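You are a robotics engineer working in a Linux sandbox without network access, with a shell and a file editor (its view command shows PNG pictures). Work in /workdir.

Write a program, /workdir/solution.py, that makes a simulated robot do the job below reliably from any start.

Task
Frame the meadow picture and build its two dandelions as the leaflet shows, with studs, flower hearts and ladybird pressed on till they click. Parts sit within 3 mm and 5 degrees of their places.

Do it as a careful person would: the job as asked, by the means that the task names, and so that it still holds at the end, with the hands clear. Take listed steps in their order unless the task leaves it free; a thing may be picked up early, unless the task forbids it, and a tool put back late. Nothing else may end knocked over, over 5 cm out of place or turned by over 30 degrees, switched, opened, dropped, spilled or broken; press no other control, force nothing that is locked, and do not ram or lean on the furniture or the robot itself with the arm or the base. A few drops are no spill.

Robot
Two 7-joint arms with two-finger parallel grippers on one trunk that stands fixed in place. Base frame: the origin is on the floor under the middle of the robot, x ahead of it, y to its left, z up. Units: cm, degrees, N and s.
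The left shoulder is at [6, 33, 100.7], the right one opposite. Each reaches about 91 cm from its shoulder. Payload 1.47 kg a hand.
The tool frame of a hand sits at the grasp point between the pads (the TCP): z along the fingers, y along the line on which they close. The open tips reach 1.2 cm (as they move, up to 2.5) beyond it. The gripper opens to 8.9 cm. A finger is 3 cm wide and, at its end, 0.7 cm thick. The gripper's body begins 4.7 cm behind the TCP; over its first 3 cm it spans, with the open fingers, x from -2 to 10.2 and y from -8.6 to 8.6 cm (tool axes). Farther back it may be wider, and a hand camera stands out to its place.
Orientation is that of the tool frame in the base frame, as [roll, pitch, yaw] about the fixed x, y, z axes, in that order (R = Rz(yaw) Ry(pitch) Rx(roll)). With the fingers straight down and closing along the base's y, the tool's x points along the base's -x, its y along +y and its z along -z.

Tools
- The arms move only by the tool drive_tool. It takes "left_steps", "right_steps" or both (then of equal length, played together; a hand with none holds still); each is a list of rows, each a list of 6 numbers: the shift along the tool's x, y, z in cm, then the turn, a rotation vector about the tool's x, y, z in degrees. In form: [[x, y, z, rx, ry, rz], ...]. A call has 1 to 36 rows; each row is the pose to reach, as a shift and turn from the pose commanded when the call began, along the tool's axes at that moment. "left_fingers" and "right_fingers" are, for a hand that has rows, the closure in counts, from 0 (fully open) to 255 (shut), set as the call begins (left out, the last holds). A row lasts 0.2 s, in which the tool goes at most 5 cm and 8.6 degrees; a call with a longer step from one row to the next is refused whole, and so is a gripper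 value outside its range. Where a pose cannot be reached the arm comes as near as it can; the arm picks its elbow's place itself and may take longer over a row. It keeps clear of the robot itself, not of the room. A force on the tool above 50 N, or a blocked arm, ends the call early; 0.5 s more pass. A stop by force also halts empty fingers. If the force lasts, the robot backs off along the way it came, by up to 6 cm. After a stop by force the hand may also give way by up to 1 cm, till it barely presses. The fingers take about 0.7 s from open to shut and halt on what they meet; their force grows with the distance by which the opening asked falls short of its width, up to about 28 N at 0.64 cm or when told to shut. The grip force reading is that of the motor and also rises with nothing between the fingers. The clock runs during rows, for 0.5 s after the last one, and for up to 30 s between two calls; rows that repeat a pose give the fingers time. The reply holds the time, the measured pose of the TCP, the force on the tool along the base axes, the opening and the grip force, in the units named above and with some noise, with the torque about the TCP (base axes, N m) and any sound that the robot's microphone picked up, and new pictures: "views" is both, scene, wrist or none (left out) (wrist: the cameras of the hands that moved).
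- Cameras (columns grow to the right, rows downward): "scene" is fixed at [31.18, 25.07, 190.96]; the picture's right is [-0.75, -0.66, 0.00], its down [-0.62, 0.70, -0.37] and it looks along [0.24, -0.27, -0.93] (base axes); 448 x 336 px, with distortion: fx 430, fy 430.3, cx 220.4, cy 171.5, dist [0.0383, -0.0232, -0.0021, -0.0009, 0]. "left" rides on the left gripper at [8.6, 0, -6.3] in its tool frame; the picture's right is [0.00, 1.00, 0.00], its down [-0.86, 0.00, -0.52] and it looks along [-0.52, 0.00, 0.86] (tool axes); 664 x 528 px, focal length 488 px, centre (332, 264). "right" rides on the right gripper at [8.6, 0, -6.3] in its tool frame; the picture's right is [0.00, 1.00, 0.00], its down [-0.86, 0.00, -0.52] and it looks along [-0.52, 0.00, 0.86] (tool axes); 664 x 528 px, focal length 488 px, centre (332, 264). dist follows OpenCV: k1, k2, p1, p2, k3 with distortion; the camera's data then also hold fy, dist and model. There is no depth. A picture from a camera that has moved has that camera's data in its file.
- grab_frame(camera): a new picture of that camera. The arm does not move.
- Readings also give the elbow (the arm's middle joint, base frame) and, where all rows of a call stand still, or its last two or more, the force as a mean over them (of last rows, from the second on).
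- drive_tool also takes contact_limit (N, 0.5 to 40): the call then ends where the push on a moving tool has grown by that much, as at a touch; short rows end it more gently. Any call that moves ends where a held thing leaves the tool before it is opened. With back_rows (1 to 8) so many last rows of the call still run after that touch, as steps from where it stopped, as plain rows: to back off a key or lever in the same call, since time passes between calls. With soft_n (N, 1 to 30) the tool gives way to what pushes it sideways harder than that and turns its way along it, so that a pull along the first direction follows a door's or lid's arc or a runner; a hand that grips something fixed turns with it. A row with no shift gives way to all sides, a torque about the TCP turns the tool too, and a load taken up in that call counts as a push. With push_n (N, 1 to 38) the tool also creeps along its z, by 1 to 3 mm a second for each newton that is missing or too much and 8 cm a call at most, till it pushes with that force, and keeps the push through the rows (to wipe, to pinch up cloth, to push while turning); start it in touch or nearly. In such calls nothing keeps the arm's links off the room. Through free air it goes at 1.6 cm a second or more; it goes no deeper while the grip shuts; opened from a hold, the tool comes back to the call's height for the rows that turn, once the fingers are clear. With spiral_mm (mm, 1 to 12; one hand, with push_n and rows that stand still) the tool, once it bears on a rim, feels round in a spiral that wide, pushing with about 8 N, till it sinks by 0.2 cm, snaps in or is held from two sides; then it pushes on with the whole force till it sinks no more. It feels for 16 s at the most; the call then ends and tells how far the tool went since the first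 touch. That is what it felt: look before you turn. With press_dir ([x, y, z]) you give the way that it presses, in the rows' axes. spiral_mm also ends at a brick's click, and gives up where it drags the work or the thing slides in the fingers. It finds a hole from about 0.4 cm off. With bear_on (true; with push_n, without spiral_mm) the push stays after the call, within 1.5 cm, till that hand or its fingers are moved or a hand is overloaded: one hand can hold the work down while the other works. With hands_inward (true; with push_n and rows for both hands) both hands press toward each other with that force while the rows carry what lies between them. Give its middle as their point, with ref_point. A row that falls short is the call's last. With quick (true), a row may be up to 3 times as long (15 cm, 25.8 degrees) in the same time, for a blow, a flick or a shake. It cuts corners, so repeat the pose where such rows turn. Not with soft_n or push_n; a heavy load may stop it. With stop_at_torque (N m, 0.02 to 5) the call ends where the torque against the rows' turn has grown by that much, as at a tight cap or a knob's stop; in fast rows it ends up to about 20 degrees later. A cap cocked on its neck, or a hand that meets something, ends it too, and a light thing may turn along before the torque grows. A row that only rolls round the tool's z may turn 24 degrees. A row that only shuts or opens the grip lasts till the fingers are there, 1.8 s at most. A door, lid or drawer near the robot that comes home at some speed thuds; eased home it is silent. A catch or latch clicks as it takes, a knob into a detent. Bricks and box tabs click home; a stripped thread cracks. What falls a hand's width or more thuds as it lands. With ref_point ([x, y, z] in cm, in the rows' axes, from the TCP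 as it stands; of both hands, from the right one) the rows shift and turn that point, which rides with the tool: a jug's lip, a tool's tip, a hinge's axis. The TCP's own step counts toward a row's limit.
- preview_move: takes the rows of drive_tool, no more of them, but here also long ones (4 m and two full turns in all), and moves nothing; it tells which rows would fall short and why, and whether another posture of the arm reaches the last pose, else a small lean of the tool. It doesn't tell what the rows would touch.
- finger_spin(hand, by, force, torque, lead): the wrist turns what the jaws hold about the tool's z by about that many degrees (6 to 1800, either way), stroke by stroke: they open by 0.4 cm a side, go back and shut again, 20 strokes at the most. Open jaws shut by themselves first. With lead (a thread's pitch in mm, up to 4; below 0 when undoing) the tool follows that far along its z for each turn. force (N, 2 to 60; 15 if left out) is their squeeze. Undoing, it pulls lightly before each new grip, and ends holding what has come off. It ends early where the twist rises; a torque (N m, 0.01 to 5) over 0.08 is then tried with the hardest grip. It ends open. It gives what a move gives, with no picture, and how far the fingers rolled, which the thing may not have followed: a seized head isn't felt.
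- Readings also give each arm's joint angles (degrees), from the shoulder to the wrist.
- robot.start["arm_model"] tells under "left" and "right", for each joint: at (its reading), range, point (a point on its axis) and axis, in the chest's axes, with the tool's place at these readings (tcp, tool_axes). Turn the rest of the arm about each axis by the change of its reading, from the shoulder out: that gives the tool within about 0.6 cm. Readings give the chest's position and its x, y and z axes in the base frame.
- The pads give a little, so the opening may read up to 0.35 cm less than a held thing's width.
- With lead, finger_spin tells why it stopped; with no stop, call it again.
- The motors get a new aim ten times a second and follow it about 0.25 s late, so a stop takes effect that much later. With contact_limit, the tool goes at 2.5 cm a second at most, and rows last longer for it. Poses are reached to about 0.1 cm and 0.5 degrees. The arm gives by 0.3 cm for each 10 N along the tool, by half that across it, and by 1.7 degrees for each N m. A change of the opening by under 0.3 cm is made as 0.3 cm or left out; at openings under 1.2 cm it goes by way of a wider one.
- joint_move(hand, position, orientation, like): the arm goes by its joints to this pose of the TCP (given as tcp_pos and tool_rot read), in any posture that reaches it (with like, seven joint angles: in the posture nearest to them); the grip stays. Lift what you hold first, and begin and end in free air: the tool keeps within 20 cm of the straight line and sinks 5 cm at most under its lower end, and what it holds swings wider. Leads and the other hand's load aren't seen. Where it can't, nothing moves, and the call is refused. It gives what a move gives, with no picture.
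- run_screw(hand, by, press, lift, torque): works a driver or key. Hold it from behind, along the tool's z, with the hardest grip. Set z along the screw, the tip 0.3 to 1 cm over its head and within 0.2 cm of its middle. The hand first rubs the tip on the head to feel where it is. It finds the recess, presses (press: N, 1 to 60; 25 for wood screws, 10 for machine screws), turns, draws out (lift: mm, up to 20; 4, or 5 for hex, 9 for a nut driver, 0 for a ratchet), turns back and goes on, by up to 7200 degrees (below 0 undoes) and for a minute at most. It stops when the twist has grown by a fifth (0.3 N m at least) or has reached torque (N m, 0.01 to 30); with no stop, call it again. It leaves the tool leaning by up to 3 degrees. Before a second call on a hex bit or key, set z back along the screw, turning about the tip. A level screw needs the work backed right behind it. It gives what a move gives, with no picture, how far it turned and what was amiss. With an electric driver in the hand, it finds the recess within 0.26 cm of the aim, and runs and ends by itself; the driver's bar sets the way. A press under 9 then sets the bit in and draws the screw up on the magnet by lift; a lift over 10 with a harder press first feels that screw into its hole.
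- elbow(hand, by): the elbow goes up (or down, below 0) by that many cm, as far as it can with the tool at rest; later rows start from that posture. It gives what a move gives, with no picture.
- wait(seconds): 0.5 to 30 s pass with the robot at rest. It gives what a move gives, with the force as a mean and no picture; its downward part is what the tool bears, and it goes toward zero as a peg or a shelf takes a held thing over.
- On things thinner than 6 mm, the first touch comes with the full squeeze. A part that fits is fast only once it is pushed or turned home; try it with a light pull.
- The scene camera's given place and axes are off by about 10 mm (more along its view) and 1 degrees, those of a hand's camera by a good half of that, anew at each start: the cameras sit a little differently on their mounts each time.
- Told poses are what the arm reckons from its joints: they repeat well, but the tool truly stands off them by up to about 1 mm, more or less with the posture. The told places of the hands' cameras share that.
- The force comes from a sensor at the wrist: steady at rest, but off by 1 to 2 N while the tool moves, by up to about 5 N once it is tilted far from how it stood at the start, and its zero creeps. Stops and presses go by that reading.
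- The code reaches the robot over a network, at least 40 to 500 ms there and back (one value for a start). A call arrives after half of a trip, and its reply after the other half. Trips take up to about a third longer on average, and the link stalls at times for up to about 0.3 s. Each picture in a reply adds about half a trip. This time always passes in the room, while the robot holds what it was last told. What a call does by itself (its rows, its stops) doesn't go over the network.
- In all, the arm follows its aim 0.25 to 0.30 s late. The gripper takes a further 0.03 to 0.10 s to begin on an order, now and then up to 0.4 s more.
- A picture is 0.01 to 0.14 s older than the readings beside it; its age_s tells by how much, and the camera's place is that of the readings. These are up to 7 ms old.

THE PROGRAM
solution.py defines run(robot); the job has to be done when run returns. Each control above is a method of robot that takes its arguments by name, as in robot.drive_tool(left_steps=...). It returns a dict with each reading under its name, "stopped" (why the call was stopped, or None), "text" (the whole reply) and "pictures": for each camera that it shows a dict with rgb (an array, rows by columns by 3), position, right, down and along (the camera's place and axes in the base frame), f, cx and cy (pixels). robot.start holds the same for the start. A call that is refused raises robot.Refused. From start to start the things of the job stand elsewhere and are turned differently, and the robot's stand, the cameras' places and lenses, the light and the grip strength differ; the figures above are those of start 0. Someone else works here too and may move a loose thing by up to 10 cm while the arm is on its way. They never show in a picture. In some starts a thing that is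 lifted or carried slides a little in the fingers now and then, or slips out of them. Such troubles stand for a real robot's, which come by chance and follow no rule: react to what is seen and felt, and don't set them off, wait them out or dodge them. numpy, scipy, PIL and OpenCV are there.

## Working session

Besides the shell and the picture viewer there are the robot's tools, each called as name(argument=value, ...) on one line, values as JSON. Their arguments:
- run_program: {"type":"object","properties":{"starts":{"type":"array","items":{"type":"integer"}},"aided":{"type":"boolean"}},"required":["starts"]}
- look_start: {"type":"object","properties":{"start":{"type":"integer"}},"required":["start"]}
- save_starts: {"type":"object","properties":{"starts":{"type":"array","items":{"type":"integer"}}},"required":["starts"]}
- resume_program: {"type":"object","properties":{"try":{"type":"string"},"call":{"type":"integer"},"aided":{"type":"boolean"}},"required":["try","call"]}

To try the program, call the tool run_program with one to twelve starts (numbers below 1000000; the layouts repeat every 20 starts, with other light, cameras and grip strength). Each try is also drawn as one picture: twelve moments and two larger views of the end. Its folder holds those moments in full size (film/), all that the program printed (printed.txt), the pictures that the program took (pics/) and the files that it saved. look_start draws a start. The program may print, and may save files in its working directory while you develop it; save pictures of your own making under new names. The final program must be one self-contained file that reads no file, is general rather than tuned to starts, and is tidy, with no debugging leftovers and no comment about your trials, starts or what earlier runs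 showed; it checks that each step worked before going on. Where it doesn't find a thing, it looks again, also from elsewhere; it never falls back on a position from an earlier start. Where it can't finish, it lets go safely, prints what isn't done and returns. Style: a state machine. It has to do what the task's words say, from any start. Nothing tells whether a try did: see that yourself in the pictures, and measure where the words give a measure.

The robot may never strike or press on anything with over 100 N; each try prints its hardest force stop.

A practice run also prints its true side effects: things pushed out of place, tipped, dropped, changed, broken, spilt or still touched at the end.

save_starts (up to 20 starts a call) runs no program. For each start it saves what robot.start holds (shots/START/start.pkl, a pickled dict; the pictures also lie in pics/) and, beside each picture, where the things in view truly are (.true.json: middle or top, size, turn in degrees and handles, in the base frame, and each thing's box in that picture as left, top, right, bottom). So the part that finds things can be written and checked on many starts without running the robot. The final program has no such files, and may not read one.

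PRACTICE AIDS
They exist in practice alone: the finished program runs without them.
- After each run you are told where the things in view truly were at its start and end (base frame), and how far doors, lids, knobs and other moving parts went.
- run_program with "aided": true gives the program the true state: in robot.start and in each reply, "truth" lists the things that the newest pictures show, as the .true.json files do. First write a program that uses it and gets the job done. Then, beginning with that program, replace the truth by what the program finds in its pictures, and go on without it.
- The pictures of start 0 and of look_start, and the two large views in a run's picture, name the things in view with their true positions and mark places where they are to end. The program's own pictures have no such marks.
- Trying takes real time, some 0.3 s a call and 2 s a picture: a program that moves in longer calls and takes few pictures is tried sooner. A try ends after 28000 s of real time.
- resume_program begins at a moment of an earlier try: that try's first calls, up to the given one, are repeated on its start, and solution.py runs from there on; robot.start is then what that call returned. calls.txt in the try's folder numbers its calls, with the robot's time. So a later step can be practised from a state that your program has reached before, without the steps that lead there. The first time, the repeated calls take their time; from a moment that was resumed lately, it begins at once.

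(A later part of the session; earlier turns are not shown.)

run_program(starts=[7,8,11,13,15,18,14,9], aided=true)

```text
start 7: the program ran to its end; ended at 649 s after 369 calls; force stops 0; side effects: none; picture: runs/035_start7/film.png
truly, at the start (base frame, cm): long frame rail middle [41.5, 3.6, 74.9], turned 89.0 degrees; short frame rail middle [55.4, -25.3, 74.9], turned 162.0 degrees; long frame rail middle [47.4, -3.3, 74.9], turned -84.0 degrees; short frame rail middle [38.0, -23.9, 74.9], turned 86.0 degrees; calyx middle [66.0, 17.4, 74.4], turned -140.0 degrees; wide petal ring middle [61.6, 28.2, 74.4], turned -141.0 degrees; small petal ring middle [39.8, 21.6, 74.4], turned 122.0 degrees; calyx middle [50.2, 29.6, 74.4], turned -73.0 degrees; wide petal ring middle [54.7, 17.9, 74.4], turned -127.0 degrees; small petal ring middle [76.4, 25.4, 74.4], turned -174.0 degrees; corner stud middle [49.7, -38.3, 74.7], turned -105.0 degrees; corner stud middle [42.7, -25.5, 74.7], turned 23.0 degrees; corner stud middle [40.1, -38.6, 74.7], turned -27.0 degrees; corner stud middle [54.2, -35.3, 74.7], turned -96.0 degrees; flower heart middle [43.2, 27.6, 74.7], turned -138.0 degrees; flower heart middle [47.6, 21.4, 74.7], turned -147.0 degrees
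truly, at the end (base frame, cm): long frame rail middle [46.9, -0.3, 74.9], turned 90.0 degrees; short frame rail middle [66.8, -14.6, 76.4], turned -127.0 degrees; long frame rail middle [53.0, -3.5, 76.1], turned -90.0 degrees; short frame rail middle [46.4, -16.6, 75.9], turned 85.0 degrees; calyx middle [66.0, 17.4, 74.4], turned -140.0 degrees; wide petal ring middle [61.6, 28.2, 74.4], turned -141.0 degrees; small petal ring middle [39.8, 21.6, 74.4], turned 122.0 degrees; calyx middle [54.0, 19.4, 75.3], turned -71.0 degrees; wide petal ring middle [54.7, 17.9, 74.4], turned -127.0 degrees; small petal ring middle [55.5, -6.5, 76.8], turned 131.0 degrees; corner stud middle [53.6, -4.1, 77.7], turned -22.0 degrees; corner stud middle [49.4, -15.1, 74.7], turned 179.0 degrees; corner stud middle [40.1, -38.6, 74.7], turned -27.0 degrees; corner stud middle [54.2, -35.3, 74.7], turned -96.0 degrees; flower heart middle [48.8, 20.5, 74.7], turned -131.0 degrees; flower heart middle [64.1, 5.8, 76.5], turned -11.0 degrees
SAMPLE long rail 28 ([46.9, -0.3, 74.9], 0) [call 117 pic 33]
SAMPLE short rail 35 ([66.8, -14.6, 76.4], 10) [call 154 pic 40]
SAMPLE short rail 42 ([46.4, -16.6, 75.9], 8) [call 183 pic 47]
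SAMPLE calyx 49 ([54.0, 19.4, 75.3], 0) [call 213 pic 54]
SAMPLE stud 56 ([53.6, -4.2, 77.7], 0) [call 245 pic 61]
SAMPLE grey small ring 63 ([55.5, -6.5, 76.8], 28) [call 279 pic 68]
SAMPLE stud 70 ([49.4, -15.1, 74.7], 180) [call 310 pic 75]
SAMPLE brown heart 77 ([64.1, 5.8, 76.5], 180) [call 338 pic 82]
SAMPLE yellow heart 84 ([48.8, 20.5, 74.7], 0) [call 369 pic 89]
END calls 369 pics 89 t 649.4 real 415 MB 307 [call 369 pic 89]

start 8: the program ran to its end; ended at 816 s after 413 calls; force stops 0; side effects: none; picture: runs/035_start8/film.png
truly, at the start (base frame, cm): long frame rail middle [42.3, 6.6, 74.9], turned 92.0 degrees; short frame rail middle [62.9, -16.0, 74.9], turned 3.0 degrees; long frame rail middle [48.2, -0.6, 74.9], turned -90.0 degrees; short frame rail middle [67.8, -34.4, 74.9], turned 125.0 degrees; calyx middle [40.7, 42.5, 74.4], turned -26.0 degrees; wide petal ring middle [67.5, 30.5, 74.4], turned -61.0 degrees; small petal ring middle [60.6, 31.6, 74.4], turned -175.0 degrees; calyx middle [78.0, 34.7, 74.4], turned 161.0 degrees; wide petal ring middle [65.2, 20.0, 74.4], turned 138.0 degrees; small petal ring middle [57.2, 40.8, 74.4], turned 77.0 degrees; corner stud middle [35.8, 14.3, 74.7], turned -108.0 degrees; corner stud middle [42.1, -28.2, 74.7], turned -37.0 degrees; corner stud middle [41.2, -21.0, 74.7], turned -109.0 degrees; corner stud middle [51.5, -23.5, 74.7], turned 111.0 degrees; flower heart middle [57.6, 22.3, 74.7], turned -123.0 degrees; flower heart middle [51.6, 34.1, 74.7], turned -77.0 degrees
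truly, at the end (base frame, cm): long frame rail middle [70.4, 1.5, 76.1], turned -90.0 degrees; short frame rail middle [61.7, -10.2, 76.1], turned 0.0 degrees; long frame rail middle [53.1, 1.5, 76.1], turned -90.0 degrees; short frame rail middle [62.1, 9.9, 78.3], turned 173.0 degrees; calyx middle [40.7, 42.5, 74.4], turned -26.0 degrees; wide petal ring middle [60.3, 17.3, 74.4], turned -39.0 degrees; small petal ring middle [62.9, 1.7, 76.1], turned 115.0 degrees; calyx middle [68.1, 16.9, 75.5], turned 150.0 degrees; wide petal ring middle [62.4, 9.7, 80.0], turned 176.0 degrees; small petal ring middle [70.5, 11.5, 77.9], turned -6.0 degrees; corner stud middle [57.4, 22.7, 74.9], turned 163.0 degrees; corner stud middle [42.1, -28.2, 74.7], turned -37.0 degrees; corner stud middle [47.3, -16.6, 74.7], turned 156.0 degrees; corner stud middle [51.5, -23.5, 74.7], turned 111.0 degrees; flower heart middle [55.0, 23.1, 74.7], turned -147.0 degrees; flower heart middle [56.3, 14.0, 75.9], turned -61.0 degrees
SAMPLE short rail 38 ([62.1, 9.9, 78.3], 90) [call 156 pic 43]
SAMPLE orange small ring 45 ([62.9, 1.7, 76.1], 0) [call 188 pic 50]
SAMPLE stud 52 None [call 215 pic 57]
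SAMPLE white wide ring 60 ([62.4, 9.7, 80.0], 0) [call 254 pic 65]
SAMPLE grey small ring 67 ([70.4, 11.9, 77.9], 19) [call 281 pic 72]
SAMPLE stud 74 ([47.3, -16.6, 74.7], 180) [call 314 pic 79]
SAMPLE brown heart 81 ([56.3, 14.0, 75.9], 0) [call 346 pic 86]
trouble the fingers hold 1.40 cm, not a yellow heart [call 352 pic 87]
SAMPLE yellow wide ring 89 ([60.3, 17.3, 74.4], 0) [call 380 pic 94]
SAMPLE calyx 96 ([68.1, 16.9, 75.5], 23) [call 413 pic 101]
END calls 413 pics 101 t 815.6 real 463 MB 305 [call 413 pic 101]

start 11: the program ran to its end; ended at 704 s after 366 calls; force stops 0; side effects: dd stud3 on the floor; picture: runs/035_start11/film.png
truly, at the start (base frame, cm): long frame rail middle [45.5, -8.4, 74.9], turned -82.0 degrees; short frame rail middle [66.1, -47.7, 74.9], turned 72.0 degrees; long frame rail middle [53.4, -11.0, 74.9], turned -90.0 degrees; short frame rail middle [65.1, -32.8, 74.9], turned 4.0 degrees; calyx middle [53.3, 16.5, 74.4], turned 98.0 degrees; wide petal ring middle [83.4, 16.8, 74.4], turned 98.0 degrees; small petal ring middle [61.9, 11.1, 74.4], turned -173.0 degrees; calyx middle [71.3, 22.7, 74.4], turned 69.0 degrees; wide petal ring middle [46.8, 28.7, 74.4], turned 174.0 degrees; small petal ring middle [75.1, 11.5, 74.4], turned -95.0 degrees; corner stud middle [70.6, -25.3, 74.7], turned 144.0 degrees; corner stud middle [54.7, -52.3, 74.7], turned -100.0 degrees; corner stud middle [56.2, -42.7, 74.7], turned -30.0 degrees; corner stud middle [47.6, -29.3, 74.7], turned -161.0 degrees; flower heart middle [63.6, 26.9, 74.7], turned 29.0 degrees; flower heart middle [64.1, 16.5, 74.7], turned -85.0 degrees
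truly, at the end (base frame, cm): long frame rail middle [60.2, -5.3, 77.8], turned -157.0 degrees; short frame rail middle [66.2, -47.5, 74.9], turned 72.0 degrees; long frame rail middle [58.0, -8.5, 76.1], turned -90.0 degrees; short frame rail middle [61.2, -23.6, 75.7], turned 25.0 degrees; calyx middle [65.9, -3.3, 78.6], turned 79.0 degrees; wide petal ring middle [83.4, 16.8, 74.4], turned 98.0 degrees; small petal ring middle [61.9, 11.1, 74.4], turned -173.0 degrees; calyx middle [71.3, 22.7, 74.4], turned 69.0 degrees; wide petal ring middle [58.1, -1.5, 77.4], turned 132.0 degrees; small petal ring middle [63.1, 4.3, 75.6], turned -96.0 degrees; corner stud middle [70.6, -25.3, 74.7], turned 144.0 degrees; corner stud middle [64.2, -7.8, 76.4], turned -46.0 degrees; corner stud middle [68.6, -10.8, 76.4], turned 0.0 degrees; flower heart middle [63.6, 26.9, 74.7], turned 29.0 degrees; flower heart middle [60.2, 3.7, 75.9], turned -156.0 degrees; ladybird button middle [65.9, -26.0, 74.8], turned -148.0 degrees
    # 101 drive_tool stopped in row 4 (right hand): the held thing left the tool; the commanded pose is now the measured one [] [call 101 pic 28]
trouble stopped in row 4 (right hand): the held thing left the tool; the commanded pose is now the measured one [call 101 pic 28]
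SAMPLE long rail 30 ([62.2, -4.1, 77.4], 9) [call 135 pic 35]
SAMPLE short rail 37 ([61.2, -23.6, 75.7], 11) [call 164 pic 42]
SAMPLE stud 44 ([68.6, -10.8, 76.4], 0) [call 193 pic 49]
SAMPLE brown heart 51 ([60.2, 3.7, 75.9], 0) [call 223 pic 56]
SAMPLE grey small ring 58 ([63.1, 4.3, 75.6], 0) [call 249 pic 63]
    # 265 drive_tool None [('heard', 'thud')] [call 265 pic 65]
SAMPLE white wide ring 69 ([58.9, -2.5, 77.4], 0) [call 304 pic 74]
SAMPLE calyx 76 ([65.9, -3.2, 78.6], 5) [call 332 pic 81]
SAMPLE stud 83 ([64.2, -7.8, 76.4], 0) [call 366 pic 88]
END calls 366 pics 88 t 703.3 real 440 MB 302 [call 366 pic 88]

start 13: the program ran to its end; ended at 748 s after 411 calls; force stops 0; side effects: none; picture: runs/035_start13/film.png
truly, at the start (base frame, cm): long frame rail middle [45.0, 10.2, 74.9], turned -100.0 degrees; short frame rail middle [69.8, -28.6, 74.9], turned 76.0 degrees; long frame rail middle [52.9, -2.0, 74.9], turned -92.0 degrees; short frame rail middle [53.8, -35.0, 74.9], turned 0.0 degrees; calyx middle [64.2, 21.1, 74.4], turned 151.0 degrees; wide petal ring middle [89.8, 33.0, 74.4], turned 128.0 degrees; small petal ring middle [54.4, 26.8, 74.4], turned -113.0 degrees; calyx middle [48.1, 35.8, 74.4], turned -77.0 degrees; wide petal ring middle [62.0, 30.4, 74.4], turned 11.0 degrees; small petal ring middle [44.5, 27.2, 74.4], turned 134.0 degrees; corner stud middle [69.0, -14.7, 74.7], turned 105.0 degrees; corner stud middle [43.8, -15.3, 74.7], turned -8.0 degrees; corner stud middle [46.4, -10.3, 74.7], turned -34.0 degrees; corner stud middle [55.7, -24.9, 74.7], turned 2.0 degrees; flower heart middle [72.2, 31.8, 74.7], turned 78.0 degrees; flower heart middle [66.7, 41.9, 74.7], turned 174.0 degrees
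truly, at the end (base frame, cm): long frame rail middle [69.5, 1.5, 76.1], turned 90.0 degrees; short frame rail middle [60.9, -10.3, 76.1], turned 180.0 degrees; long frame rail middle [52.0, 1.4, 76.1], turned -90.0 degrees; short frame rail middle [57.3, -16.1, 74.9], turned -10.0 degrees; calyx middle [55.1, 8.9, 76.9], turned 118.0 degrees; wide petal ring middle [89.8, 33.0, 74.4], turned 128.0 degrees; small petal ring middle [60.3, 3.5, 76.1], turned -101.0 degrees; calyx middle [58.7, -8.2, 77.4], turned -105.0 degrees; wide petal ring middle [60.5, -4.4, 76.1], turned -45.0 degrees; small petal ring middle [50.6, 18.0, 75.7], turned 32.0 degrees; corner stud middle [62.4, -4.7, 77.3], turned 106.0 degrees; corner stud middle [57.2, -0.2, 76.4], turned 9.0 degrees; corner stud middle [46.4, -10.3, 74.7], turned -34.0 degrees; corner stud middle [55.7, -24.9, 74.7], turned 2.0 degrees; flower heart middle [72.2, 31.8, 74.7], turned 78.0 degrees; flower heart middle [66.7, 41.9, 74.7], turned 174.0 degrees
SAMPLE short rail 40 ([57.3, -16.1, 74.9], 0) [call 167 pic 45]
SAMPLE calyx 47 ([55.1, 8.9, 76.9], 17) [call 199 pic 52]
SAMPLE white wide ring 54 ([60.6, -4.5, 76.1], 0) [call 228 pic 59]
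SAMPLE stud 61 ([62.4, -4.7, 77.3], 0) [call 259 pic 66]
SAMPLE orange small ring 68 ([60.3, 3.5, 76.1], 0) [call 290 pic 73]
SAMPLE grey small ring 75 ([50.6, 18.0, 75.7], 90) [call 316 pic 80]
SAMPLE stud 82 ([57.2, -0.2, 76.4], 0) [call 344 pic 87]
SAMPLE ladybird 89 None [call 375 pic 94]
SAMPLE calyx 96 ([58.7, -8.2, 77.4], 7) [call 411 pic 101]
END calls 411 pics 101 t 747.8 real 445 MB 303 [call 411 pic 101]

start 15: the program ran to its end; ended at 966 s after 425 calls; force stops 0; side effects: none; picture: runs/035_start15/film.png
truly, at the start (base frame, cm): long frame rail middle [46.6, 2.2, 74.9], turned -89.0 degrees; short frame rail middle [66.2, -17.1, 74.9], turned 5.0 degrees; long frame rail middle [52.9, -0.7, 74.9], turned -92.0 degrees; short frame rail middle [70.3, -31.4, 74.9], turned 130.0 degrees; calyx middle [48.8, 32.6, 74.4], turned -28.0 degrees; wide petal ring middle [67.0, 30.1, 74.4], turned -162.0 degrees; small petal ring middle [56.6, 23.3, 74.4], turned -89.0 degrees; calyx middle [86.7, 30.9, 74.4], turned -112.0 degrees; wide petal ring middle [69.3, 20.9, 74.4], turned -133.0 degrees; small petal ring middle [43.6, 24.9, 74.4], turned 160.0 degrees; corner stud middle [58.1, -27.9, 74.7], turned 19.0 degrees; corner stud middle [54.0, -31.4, 74.7], turned 163.0 degrees; corner stud middle [44.1, -36.1, 74.7], turned 144.0 degrees; corner stud middle [54.2, -22.0, 74.7], turned 30.0 degrees; flower heart middle [55.4, 36.2, 74.7], turned -34.0 degrees; flower heart middle [41.3, 11.6, 74.7], turned 9.0 degrees
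truly, at the end (base frame, cm): long frame rail middle [68.1, 1.5, 76.1], turned 90.0 degrees; short frame rail middle [59.4, -10.2, 76.1], turned 0.0 degrees; long frame rail middle [50.5, 1.4, 76.1], turned -90.0 degrees; short frame rail middle [60.1, 10.2, 77.5], turned 148.0 degrees; calyx middle [62.1, -5.9, 76.1], turned -99.0 degrees; wide petal ring middle [67.0, 30.1, 74.4], turned -162.0 degrees; small petal ring middle [62.9, 13.1, 75.9], turned -144.0 degrees; calyx middle [86.7, 30.9, 74.4], turned -112.0 degrees; wide petal ring middle [65.8, -0.3, 77.1], turned 152.0 degrees; small petal ring middle [56.3, 17.4, 74.4], turned 120.0 degrees; corner stud middle [53.3, 5.7, 76.4], turned 18.0 degrees; corner stud middle [55.4, -13.0, 74.7], turned -126.0 degrees; corner stud middle [58.0, -12.4, 74.9], turned -172.0 degrees; corner stud middle [53.5, 0.7, 76.4], turned 87.0 degrees; flower heart middle [55.4, 36.2, 74.7], turned -34.0 degrees; flower heart middle [41.3, 11.6, 74.7], turned 9.0 degrees
SAMPLE short rail 43 ([60.1, 10.2, 77.5], 93) [call 187 pic 48]
SAMPLE stud 50 ([53.3, 5.7, 76.4], 0) [call 216 pic 55]
SAMPLE stud 57 ([58.0, -12.4, 74.9], 90) [call 245 pic 62]
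SAMPLE stud 64 ([55.4, -13.0, 74.7], 180) [call 272 pic 69]
SAMPLE calyx 71 ([62.1, -5.9, 76.1], 0) [call 305 pic 76]
SAMPLE grey small ring 78 ([56.3, 17.4, 74.4], 180) [call 332 pic 83]
SAMPLE orange small ring 85 ([62.9, 13.1, 75.9], 10) [call 357 pic 90]
SAMPLE stud 92 ([53.5, 0.7, 76.4], 0) [call 388 pic 97]
SAMPLE white wide ring 100 ([65.8, -0.3, 77.1], 24) [call 425 pic 105]
END calls 425 pics 105 t 966.0 real 504 MB 304 [call 425 pic 105]

start 18: the program ran to its end; ended at 864 s after 479 calls; force stops 0; side effects: none; picture: runs/035_start18/film.png
truly, at the start (base frame, cm): long frame rail middle [41.4, -9.7, 74.9], turned 96.0 degrees; short frame rail middle [56.5, -21.5, 74.9], turned -178.0 degrees; long frame rail middle [47.1, -3.2, 74.9], turned -91.0 degrees; short frame rail middle [65.8, -28.1, 74.9], turned 179.0 degrees; calyx middle [57.2, 17.5, 74.4], turned -39.0 degrees; wide petal ring middle [67.2, 19.3, 74.4], turned 162.0 degrees; small petal ring middle [76.7, 26.7, 74.4], turned -46.0 degrees; calyx middle [68.3, 29.9, 74.4], turned 153.0 degrees; wide petal ring middle [46.3, 16.2, 74.4], turned 144.0 degrees; small petal ring middle [46.2, 26.0, 74.4], turned 8.0 degrees; corner stud middle [74.5, -35.5, 74.7], turned -114.0 degrees; corner stud middle [56.6, -36.6, 74.7], turned 84.0 degrees; corner stud middle [39.8, 8.7, 74.7], turned -121.0 degrees; corner stud middle [50.5, -31.1, 74.7], turned -134.0 degrees; flower heart middle [49.0, 35.0, 74.7], turned -72.0 degrees; flower heart middle [58.1, 25.7, 74.7], turned 11.0 degrees
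truly, at the end (base frame, cm): long frame rail middle [64.4, -6.4, 76.1], turned -90.0 degrees; short frame rail middle [55.8, -18.1, 76.1], turned -180.0 degrees; long frame rail middle [46.9, -6.5, 76.1], turned -90.0 degrees; short frame rail middle [55.7, 5.3, 76.1], turned 0.0 degrees; calyx middle [57.9, -1.2, 76.1], turned -68.0 degrees; wide petal ring middle [64.6, 11.2, 74.4], turned 118.0 degrees; small petal ring middle [57.9, -3.6, 77.0], turned -103.0 degrees; calyx middle [58.7, -9.5, 76.1], turned 138.0 degrees; wide petal ring middle [49.4, 10.9, 74.4], turned 111.0 degrees; small petal ring middle [59.3, 0.4, 77.0], turned 2.0 degrees; corner stud middle [64.5, -18.1, 77.7], turned -67.0 degrees; corner stud middle [64.4, 5.3, 77.7], turned 112.0 degrees; corner stud middle [47.0, 5.2, 77.7], turned -133.0 degrees; corner stud middle [47.1, -18.2, 77.7], turned -118.0 degrees; flower heart middle [69.8, 17.9, 74.7], turned -115.0 degrees; flower heart middle [63.3, -5.7, 77.7], turned -9.0 degrees
INSERT: the short rail did not go onto its peg [call 122 pic 35]
SAMPLE yellow wide ring 75 ([64.6, 11.2, 74.4], 180) [call 328 pic 80]
SAMPLE white wide ring 82 ([49.4, 10.9, 74.4], 0) [call 355 pic 87]
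SAMPLE yellow heart 89 ([69.8, 17.9, 74.7], 0) [call 383 pic 94]
SAMPLE grey small ring 96 ([59.3, 0.4, 77.0], 0) [call 410 pic 101]
SAMPLE orange small ring 104 ([57.9, -3.6, 77.0], 0) [call 452 pic 109]
SAMPLE brown heart 111 ([63.3, -5.7, 77.7], 0) [call 479 pic 116]
END calls 479 pics 116 t 864.2 real 543 MB 316 [call 479 pic 116]

start 14: the program ran to its end; ended at 806 s after 377 calls; force stops 0; side effects: none; picture: runs/035_start14/film.png
truly, at the start (base frame, cm): long frame rail middle [42.4, 3.6, 74.9], turned -92.0 degrees; short frame rail middle [61.5, -16.2, 74.9], turned -4.0 degrees; long frame rail middle [48.4, -0.7, 74.9], turned -89.0 degrees; short frame rail middle [60.4, -28.0, 74.9], turned 4.0 degrees; calyx middle [44.3, 27.5, 74.4], turned -14.0 degrees; wide petal ring middle [69.5, 24.6, 74.4], turned -120.0 degrees; small petal ring middle [85.5, 27.0, 74.4], turned -160.0 degrees; calyx middle [62.0, 38.5, 74.4], turned 49.0 degrees; wide petal ring middle [43.2, 38.6, 74.4], turned 132.0 degrees; small petal ring middle [77.1, 31.8, 74.4], turned 149.0 degrees; corner stud middle [37.5, -7.5, 74.7], turned -150.0 degrees; corner stud middle [39.7, -19.9, 74.7], turned 58.0 degrees; corner stud middle [42.1, -39.5, 74.7], turned 74.0 degrees; corner stud middle [41.2, -15.8, 74.7], turned 153.0 degrees; flower heart middle [60.1, 21.4, 74.7], turned 143.0 degrees; flower heart middle [35.6, 23.8, 74.7], turned 165.0 degrees
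truly, at the end (base frame, cm): long frame rail middle [70.4, 1.6, 76.1], turned 90.0 degrees; short frame rail middle [62.4, -5.9, 77.8], turned -54.0 degrees; long frame rail middle [53.0, 1.5, 76.1], turned -90.0 degrees; short frame rail middle [53.7, -3.4, 78.1], turned 20.0 degrees; calyx middle [44.3, 27.5, 74.4], turned -14.0 degrees; wide petal ring middle [65.0, 10.0, 76.1], turned -62.0 degrees; calyx middle [64.7, 20.2, 74.4], turned -26.0 degrees; wide petal ring middle [57.0, -6.3, 76.7], turned 59.0 degrees; small petal ring middle [58.4, -13.1, 75.0], turned -49.0 degrees; corner stud middle [44.3, 0.4, 74.7], turned -96.0 degrees; corner stud middle [39.7, -19.9, 74.7], turned 58.0 degrees; corner stud middle [61.6, -5.2, 79.6], turned 180.0 degrees; corner stud middle [41.2, -15.8, 74.7], turned 153.0 degrees; flower heart middle [68.0, 7.4, 76.6], turned 149.0 degrees; flower heart middle [35.6, 23.8, 74.7], turned 165.0 degrees; ladybird button middle [46.8, -19.8, 74.8], turned -155.0 degrees
SAMPLE short rail 33 ([53.4, -3.4, 77.9], 0) [call 135 pic 38]
SAMPLE short rail 40 ([61.6, -5.0, 78.0], 14) [call 162 pic 45]
SAMPLE calyx 48 ([64.7, 20.2, 74.4], 0) [call 199 pic 53]
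SAMPLE white wide ring 55 ([57.1, -6.1, 76.7], 15) [call 228 pic 60]
SAMPLE stud 62 ([44.3, 0.4, 74.7], 0) [call 254 pic 67]
SAMPLE grey small ring 69 ([58.4, -13.1, 75.0], 158) [call 289 pic 74]
SAMPLE stud 76 ([61.5, -5.3, 79.7], 14) [call 319 pic 81]
SAMPLE yellow heart 83 ([66.4, 7.2, 76.5], 180) [call 349 pic 88]
SAMPLE yellow wide ring 90 ([65.0, 10.0, 76.1], 0) [call 377 pic 95]
END calls 377 pics 95 t 805.2 real 467 MB 306 [call 377 pic 95]

start 9: the program ran to its end; ended at 961 s after 460 calls; force stops 0; side effects: none; picture: runs/035_start9/film.png
truly, at the start (base frame, cm): long frame rail middle [40.1, 2.6, 74.9], turned -88.0 degrees; short frame rail middle [59.5, -22.7, 74.9], turned -3.0 degrees; long frame rail middle [45.9, 0.9, 74.9], turned -88.0 degrees; short frame rail middle [62.2, -27.8, 74.9], turned 0.0 degrees; calyx middle [74.2, 14.5, 74.4], turned -83.0 degrees; wide petal ring middle [44.3, 20.6, 74.4], turned 7.0 degrees; small petal ring middle [77.8, 21.5, 74.4], turned -150.0 degrees; calyx middle [57.2, 18.7, 74.4], turned 41.0 degrees; wide petal ring middle [48.2, 31.1, 74.4], turned 38.0 degrees; small petal ring middle [59.2, 37.6, 74.4], turned -17.0 degrees; corner stud middle [42.8, -15.1, 74.7], turned -26.0 degrees; corner stud middle [45.4, -38.6, 74.7], turned -101.0 degrees; corner stud middle [52.3, -34.0, 74.7], turned 102.0 degrees; corner stud middle [49.1, -30.0, 74.7], turned -89.0 degrees; flower heart middle [66.1, 32.0, 74.7], turned -44.0 degrees; flower heart middle [64.0, 15.6, 74.7], turned -61.0 degrees
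truly, at the end (base frame, cm): long frame rail middle [63.1, -6.4, 76.1], turned 91.0 degrees; short frame rail middle [54.5, -18.2, 76.1], turned 1.0 degrees; long frame rail middle [45.6, -6.6, 76.1], turned -90.0 degrees; short frame rail middle [54.3, 5.2, 76.1], turned -179.0 degrees; calyx middle [74.2, 14.5, 74.4], turned -83.0 degrees; wide petal ring middle [44.3, 20.6, 74.4], turned 7.0 degrees; small petal ring middle [77.8, 21.5, 74.4], turned -150.0 degrees; calyx middle [57.2, 18.7, 74.4], turned 41.0 degrees; wide petal ring middle [48.2, 31.1, 74.4], turned 38.0 degrees; small petal ring middle [59.2, 37.6, 74.4], turned -17.0 degrees; corner stud middle [45.7, -18.3, 77.7], turned -25.0 degrees; corner stud middle [40.2, -42.7, 74.9], turned -31.0 degrees; corner stud middle [60.5, -37.3, 74.7], turned 72.0 degrees; corner stud middle [63.1, -18.1, 77.7], turned -74.0 degrees; flower heart middle [66.1, 32.0, 74.7], turned -44.0 degrees; flower heart middle [64.0, 15.6, 74.7], turned -61.0 degrees
-38.4, 74.7], 180)] stud [call 268 pic 70]
    LOST [40.03, -38.97, 74.02] stud [call 279 pic 70]
    FOUND [39.89, -38.8, 74.8] 179.38 True [('corner stud', [39.9, -38.8, 74.7], 180)] stud [call 293 pic 75]
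    LOST [40.02, -39.02, 74.02] stud [call 304 pic 75]
    FOUND [39.88, -38.85, 74.79] 179.09 True [('corner stud', [39.9, -38.8, 74.7], 180)] stud [call 318 pic 80]
    LOST [40.02, -38.99, 74.02] stud [call 329 pic 80]
    FOUND [40.01, -38.96, 74.78] 179.33 True [('corner stud', [40.0, -38.9, 74.7], 180)] stud [call 342 pic 85]
    LOST [40.05, -38.98, 74.02] stud [call 354 pic 85]
    FOUND [39.94, -38.88, 74.8] 179.14 True [('corner stud', [39.9, -38.9, 74.7], 180)] stud [call 368 pic 90]
    LOST [40.04, -39.0, 74.02] stud [call 379 pic 90]
    FOUND [39.98, -38.89, 74.76] 178.38 True [('corner stud', [39.9, -38.9, 74.7], 180)] stud [call 393 pic 95]
    LOST [40.08, -42.96, 74.02] stud [call 409 pic 95]
    FOUND [40.16, -42.86, 74.91] 85.62 True [('corner stud', [40.2, -42.8, 74.9], 86)] stud [call 431 pic 100]
RELAY: no clear way for the hand [call 441 pic 100]
SET_ASIDE | call 442 pic 100 t 935  [call 442 pic 100]
RELAY: no clear way for the hand [call 442 pic 100]
SET_ASIDE | call 443 pic 100 t 936  [call 443 pic 100]
RELAY: no clear way for the hand [call 443 pic 100]
SET_ASIDE | call 444 pic 100 t 937  [call 444 pic 100]
RELAY: no clear way for the hand [call 444 pic 100]
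SET_ASIDE | call 445 pic 100 t 938  [call 445 pic 100]
RELAY: no clear way for the hand [call 445 pic 100]
SET_ASIDE | call 446 pic 100 t 940  [call 446 pic 100]
RELAY: no clear way for the hand [call 446 pic 100]
SET_ASIDE | call 447 pic 100 t 941  [call 447 pic 100]
RELAY: no clear way for the hand [call 447 pic 100]
SET_ASIDE | call 448 pic 100 t 942  [call 448 pic 100]
RELAY: no clear way for the hand [call 448 pic 100]
SET_ASIDE | call 449 pic 100 t 943  [call 449 pic 100]
RELAY: no clear way for the hand [call 449 pic 100]
SET_ASIDE | call 450 pic 100 t 944  [call 450 pic 100]
RELAY: no clear way for the hand [call 450 pic 100]
SET_ASIDE | call 450 pic 100 t 944  [call 450 pic 100]
Not done: stud (near left corner), stud (far left corner), calyx (left flower), calyx (right flower), yellow wide ring (left flower), white wide ring (right flower), orange small ring (left flower), grey small ring (right flower), yellow heart (left flower), brown heart (right flower), ladybird (meadow) [call 460 pic 100]
END calls 460 pics 100 t 960.5 real 603 MB 415 [call 460 pic 100]
```

```bash
cd /workdir && ls && wc -l src/*.py && cat dev/mk.sh && cat src/e_z_fallen.py
```

```text
__pycache__
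dev
pics
runs
shots
solution.py
src
src_old1
src_old2
src_old3
src_old4
start0
v
   172 src/a_geometry.py
   137 src/b_kit.py
   388 src/c_view.py
   258 src/d_hand.py
   273 src/e_scene.py
   107 src/e_z_fallen.py
   272 src/f_plan.py
   582 src/g_job.py
     4 src/h_dev.py
  2193 total
#!/bin/bash
cd /workdir
cat src/[a-y]_*.py > dev/lib.py
if [ -n "$1" ]; then cat dev/lib.py "$1" > solution.py; fi
python3 -m py_compile solution.py


# ---------------------------------------------------------------- fallen parts

UNKNOWN = 0.25    # the evidence where a picture can't tell


def evidence(view, kind, cover, distance):
    """How much each pixel speaks for the part, beyond its surroundings and the known things."""
    tints = view.tints.copy()
    tints[..., 2] = (tints[..., 2] + kind.tint[2]) / 2
    like = kind.likeness(tints).astype(np.float32) ** 0.3
    shown = like - 0.7 * cv2.blur(like, (round(2.6 * kind.width * view.focal / distance),) * 2)
    for piece in cover:
        mask = view.mask([piece], 2)
        usual = np.median(like[mask]) if mask.any() else 0
        shown[mask] = shown[mask] * (1 - usual) + UNKNOWN * usual
    shown[view.mask(view.fingers(), 6)] = UNKNOWN
    return cv2.copyMakeBorder(shown, 1, 1, 1, 1, cv2.BORDER_CONSTANT, value=UNKNOWN)


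def spot_fallen(views, kind, scene, around, radius):
    """The part at rest near a place, as it best fills patches of its colour in all views; or None."""
    shown = [evidence(view, kind, scene.things(), norm(at(view.pose) - around)) for view in views]
    heights, table = scene.heights(), FINE.morph(scene.level_ground(), cv2.MORPH_CLOSE, 2)
    chance = np.random.default_rng(0)
    points = chance.permutation(kind.shape.filling(min(0.7, kind.width / 6)))[:90] - kind.middle
    places = chance.choice(FINE.xy[table & (norm(FINE.xy - around[:2], axis=2) < radius)], 20000)
    middles = np.c_[places, FINE.read(heights, places) + chance.uniform(0.4, 1.8, len(places))]
    turns = Rotation.from_rotvec(np.outer(chance.uniform(0, np.pi, len(places)), Z))
    for spread in (1, 1, 0.8, 0.6, 0.4, 0.3, 0.2, 0.1, 0.05, 0):
        filled = middles[:, None] + points @ turns.inv().as_matrix()
        above = filled[..., 2] - FINE.read(heights, filled) - 0.2
        scores = np.mean([sample(image, view.project(filled) + 1).mean(1)
                          for view, image in zip(views, shown)], axis=0)
        scores -= 2 * np.clip(-above, 0, 0.5).mean(1) + 0.1 * np.clip(above.min(1), 0, 3)
        best = np.tile(np.argsort(-scores)[:40], 60)
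        noise = spread * chance.normal(size=(2, len(best), 3)) * (np.arange(len(best)) >= 40)[:, None]
        middles = middles[best] + noise[0] * (0.8 if kind.is_rail else 0.5)
        turns = turns[best] * Rotation.from_rotvec(noise[1] * ((0.6, 0.08, 0.1) if kind.is_rail else 0.6))
    pose = frame(middles[0], turns[0].as_rotvec(degrees=True)) @ frame(-kind.middle)
    log("fallen", scores.max(), middles[0], norm(lean_of(pose)))
    return Part(kind, pose, fallen=True) if scores.max() > UNKNOWN + 0.13 else None


def ribs(view, part, cover):
    """How strongly the face of a ring that the camera sees is ribbed."""
    kind, eye = part.kind, apply(inv(part.pose), at(view.pose))
    points = apply(part.pose, circle(0.3 * kind.width, 0.8 * (eye[2] > 0), corners=180))
    shade = np.log(sample(view.smooth, view.project(points[None]))[0].sum(1) + 24)
    ripple = np.abs(shade - gaussian_filter1d(shade, 3, mode="wrap"))
    seen = view.shows(points, cover)
    return np.median(ripple[seen]) if seen.mean() > 0.5 else np.nan


def ring_as_it_lies(views, part, cover):
    """The fallen ring's pose with its ribbed face where the pictures show it; its underside is smooth."""
    rays = np.array([at(view.pose) - at(part.pose) for view in views])
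    sights = rays @ part.pose[:3, 2] / norm(rays, axis=1)
    best = max(sights, key=abs)
    ribbed = [ribs(view, part, cover) for view, sight in zip(views, sights) if sight / best > 0.7]
    log("ribs", np.array(ribbed) * 100)
    if (np.fmax.reduce(ribbed) < 0.008) == (best < 0):
        return part.pose
    return part.pose @ frame(part.kind.middle, X * 180) @ frame(-part.kind.middle)


def solid_as_it_lies(views, part, cover, heights):
    """Of the ways in which a rail or a cap can lie, the one whose edges the pictures show best."""
    kind, middle, length = part.kind, apply(part.pose, part.kind.middle), part.pose[:3, 0]
    if kind.is_rail:
        level = flat(middle, bearing(length)) @ frame(turn=Y * -np.degrees(np.arcsin(length[2])))
        guesses = [level @ frame(X * along, X * roll) for roll in range(0, 360, 90)
                   for along in np.linspace(-3, 3, 7)]
        spins = np.diag([4, 1.5, 1.5]) @ level[:3, :3].T
    else:
        guesses = [flat(middle - Z * 0.2, yaw) @ frame(turn=X * tilt) for tilt in range(0, 181, 45)
                   for yaw in range(0, 360, 40 if tilt % 180 else 360)]
        spins = 12 * np.eye(3)
    shape = Shape(kind.shape.solids, kind.shape.marks).moved(frame(-kind.middle))
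    free, fits = freedoms(0.3 * np.eye(3), spins), []
    for guess in guesses:
        pose, support = refine(views, shape, guess, free, cover, (9, 6, 4, 3, 2))
        shown = sum(len(view.contour(shape, pose, cover)[0]) for view in views)
        points = apply(pose, shape.points)
        gap = max(0, (points[:, 2] - FINE.read(heights, points)).min())
        fits.append(((support - 0.5 - 0.4 * gap) * shown, support, pose))
    log("way", sorted([(round(s), u, round(norm(lean_of(p)))) for s, u, p in fits])[::-1][:4])
    _, support, pose = max(fits, key=lambda result: result[0])
    return pose @ frame(-kind.middle) if support > 0.68 else None


def measure_fallen(views, rough, scene):
    """The part as it lies, from close pictures; None if they don't show it."""
    kind, cover = rough.kind, scene.things()
    part = spot_fallen(views, kind, scene, apply(rough.pose, kind.middle), 3)
    if part is None:
        return None
    if kind.shape.solids:
        pose = solid_as_it_lies(views, part, cover, scene.heights())
    else:
        pose = ring_as_it_lies(views, part, cover)
    if pose is None:
        return None
    if norm(lean_of(pose)) < (5 if kind.is_rail else 14) and at(pose)[2] < scene.table + 0.6:
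        return Part(kind, scene.on_table(pose), Counter({kind: 1}))
    return Part(kind, pose, fallen=True)
```

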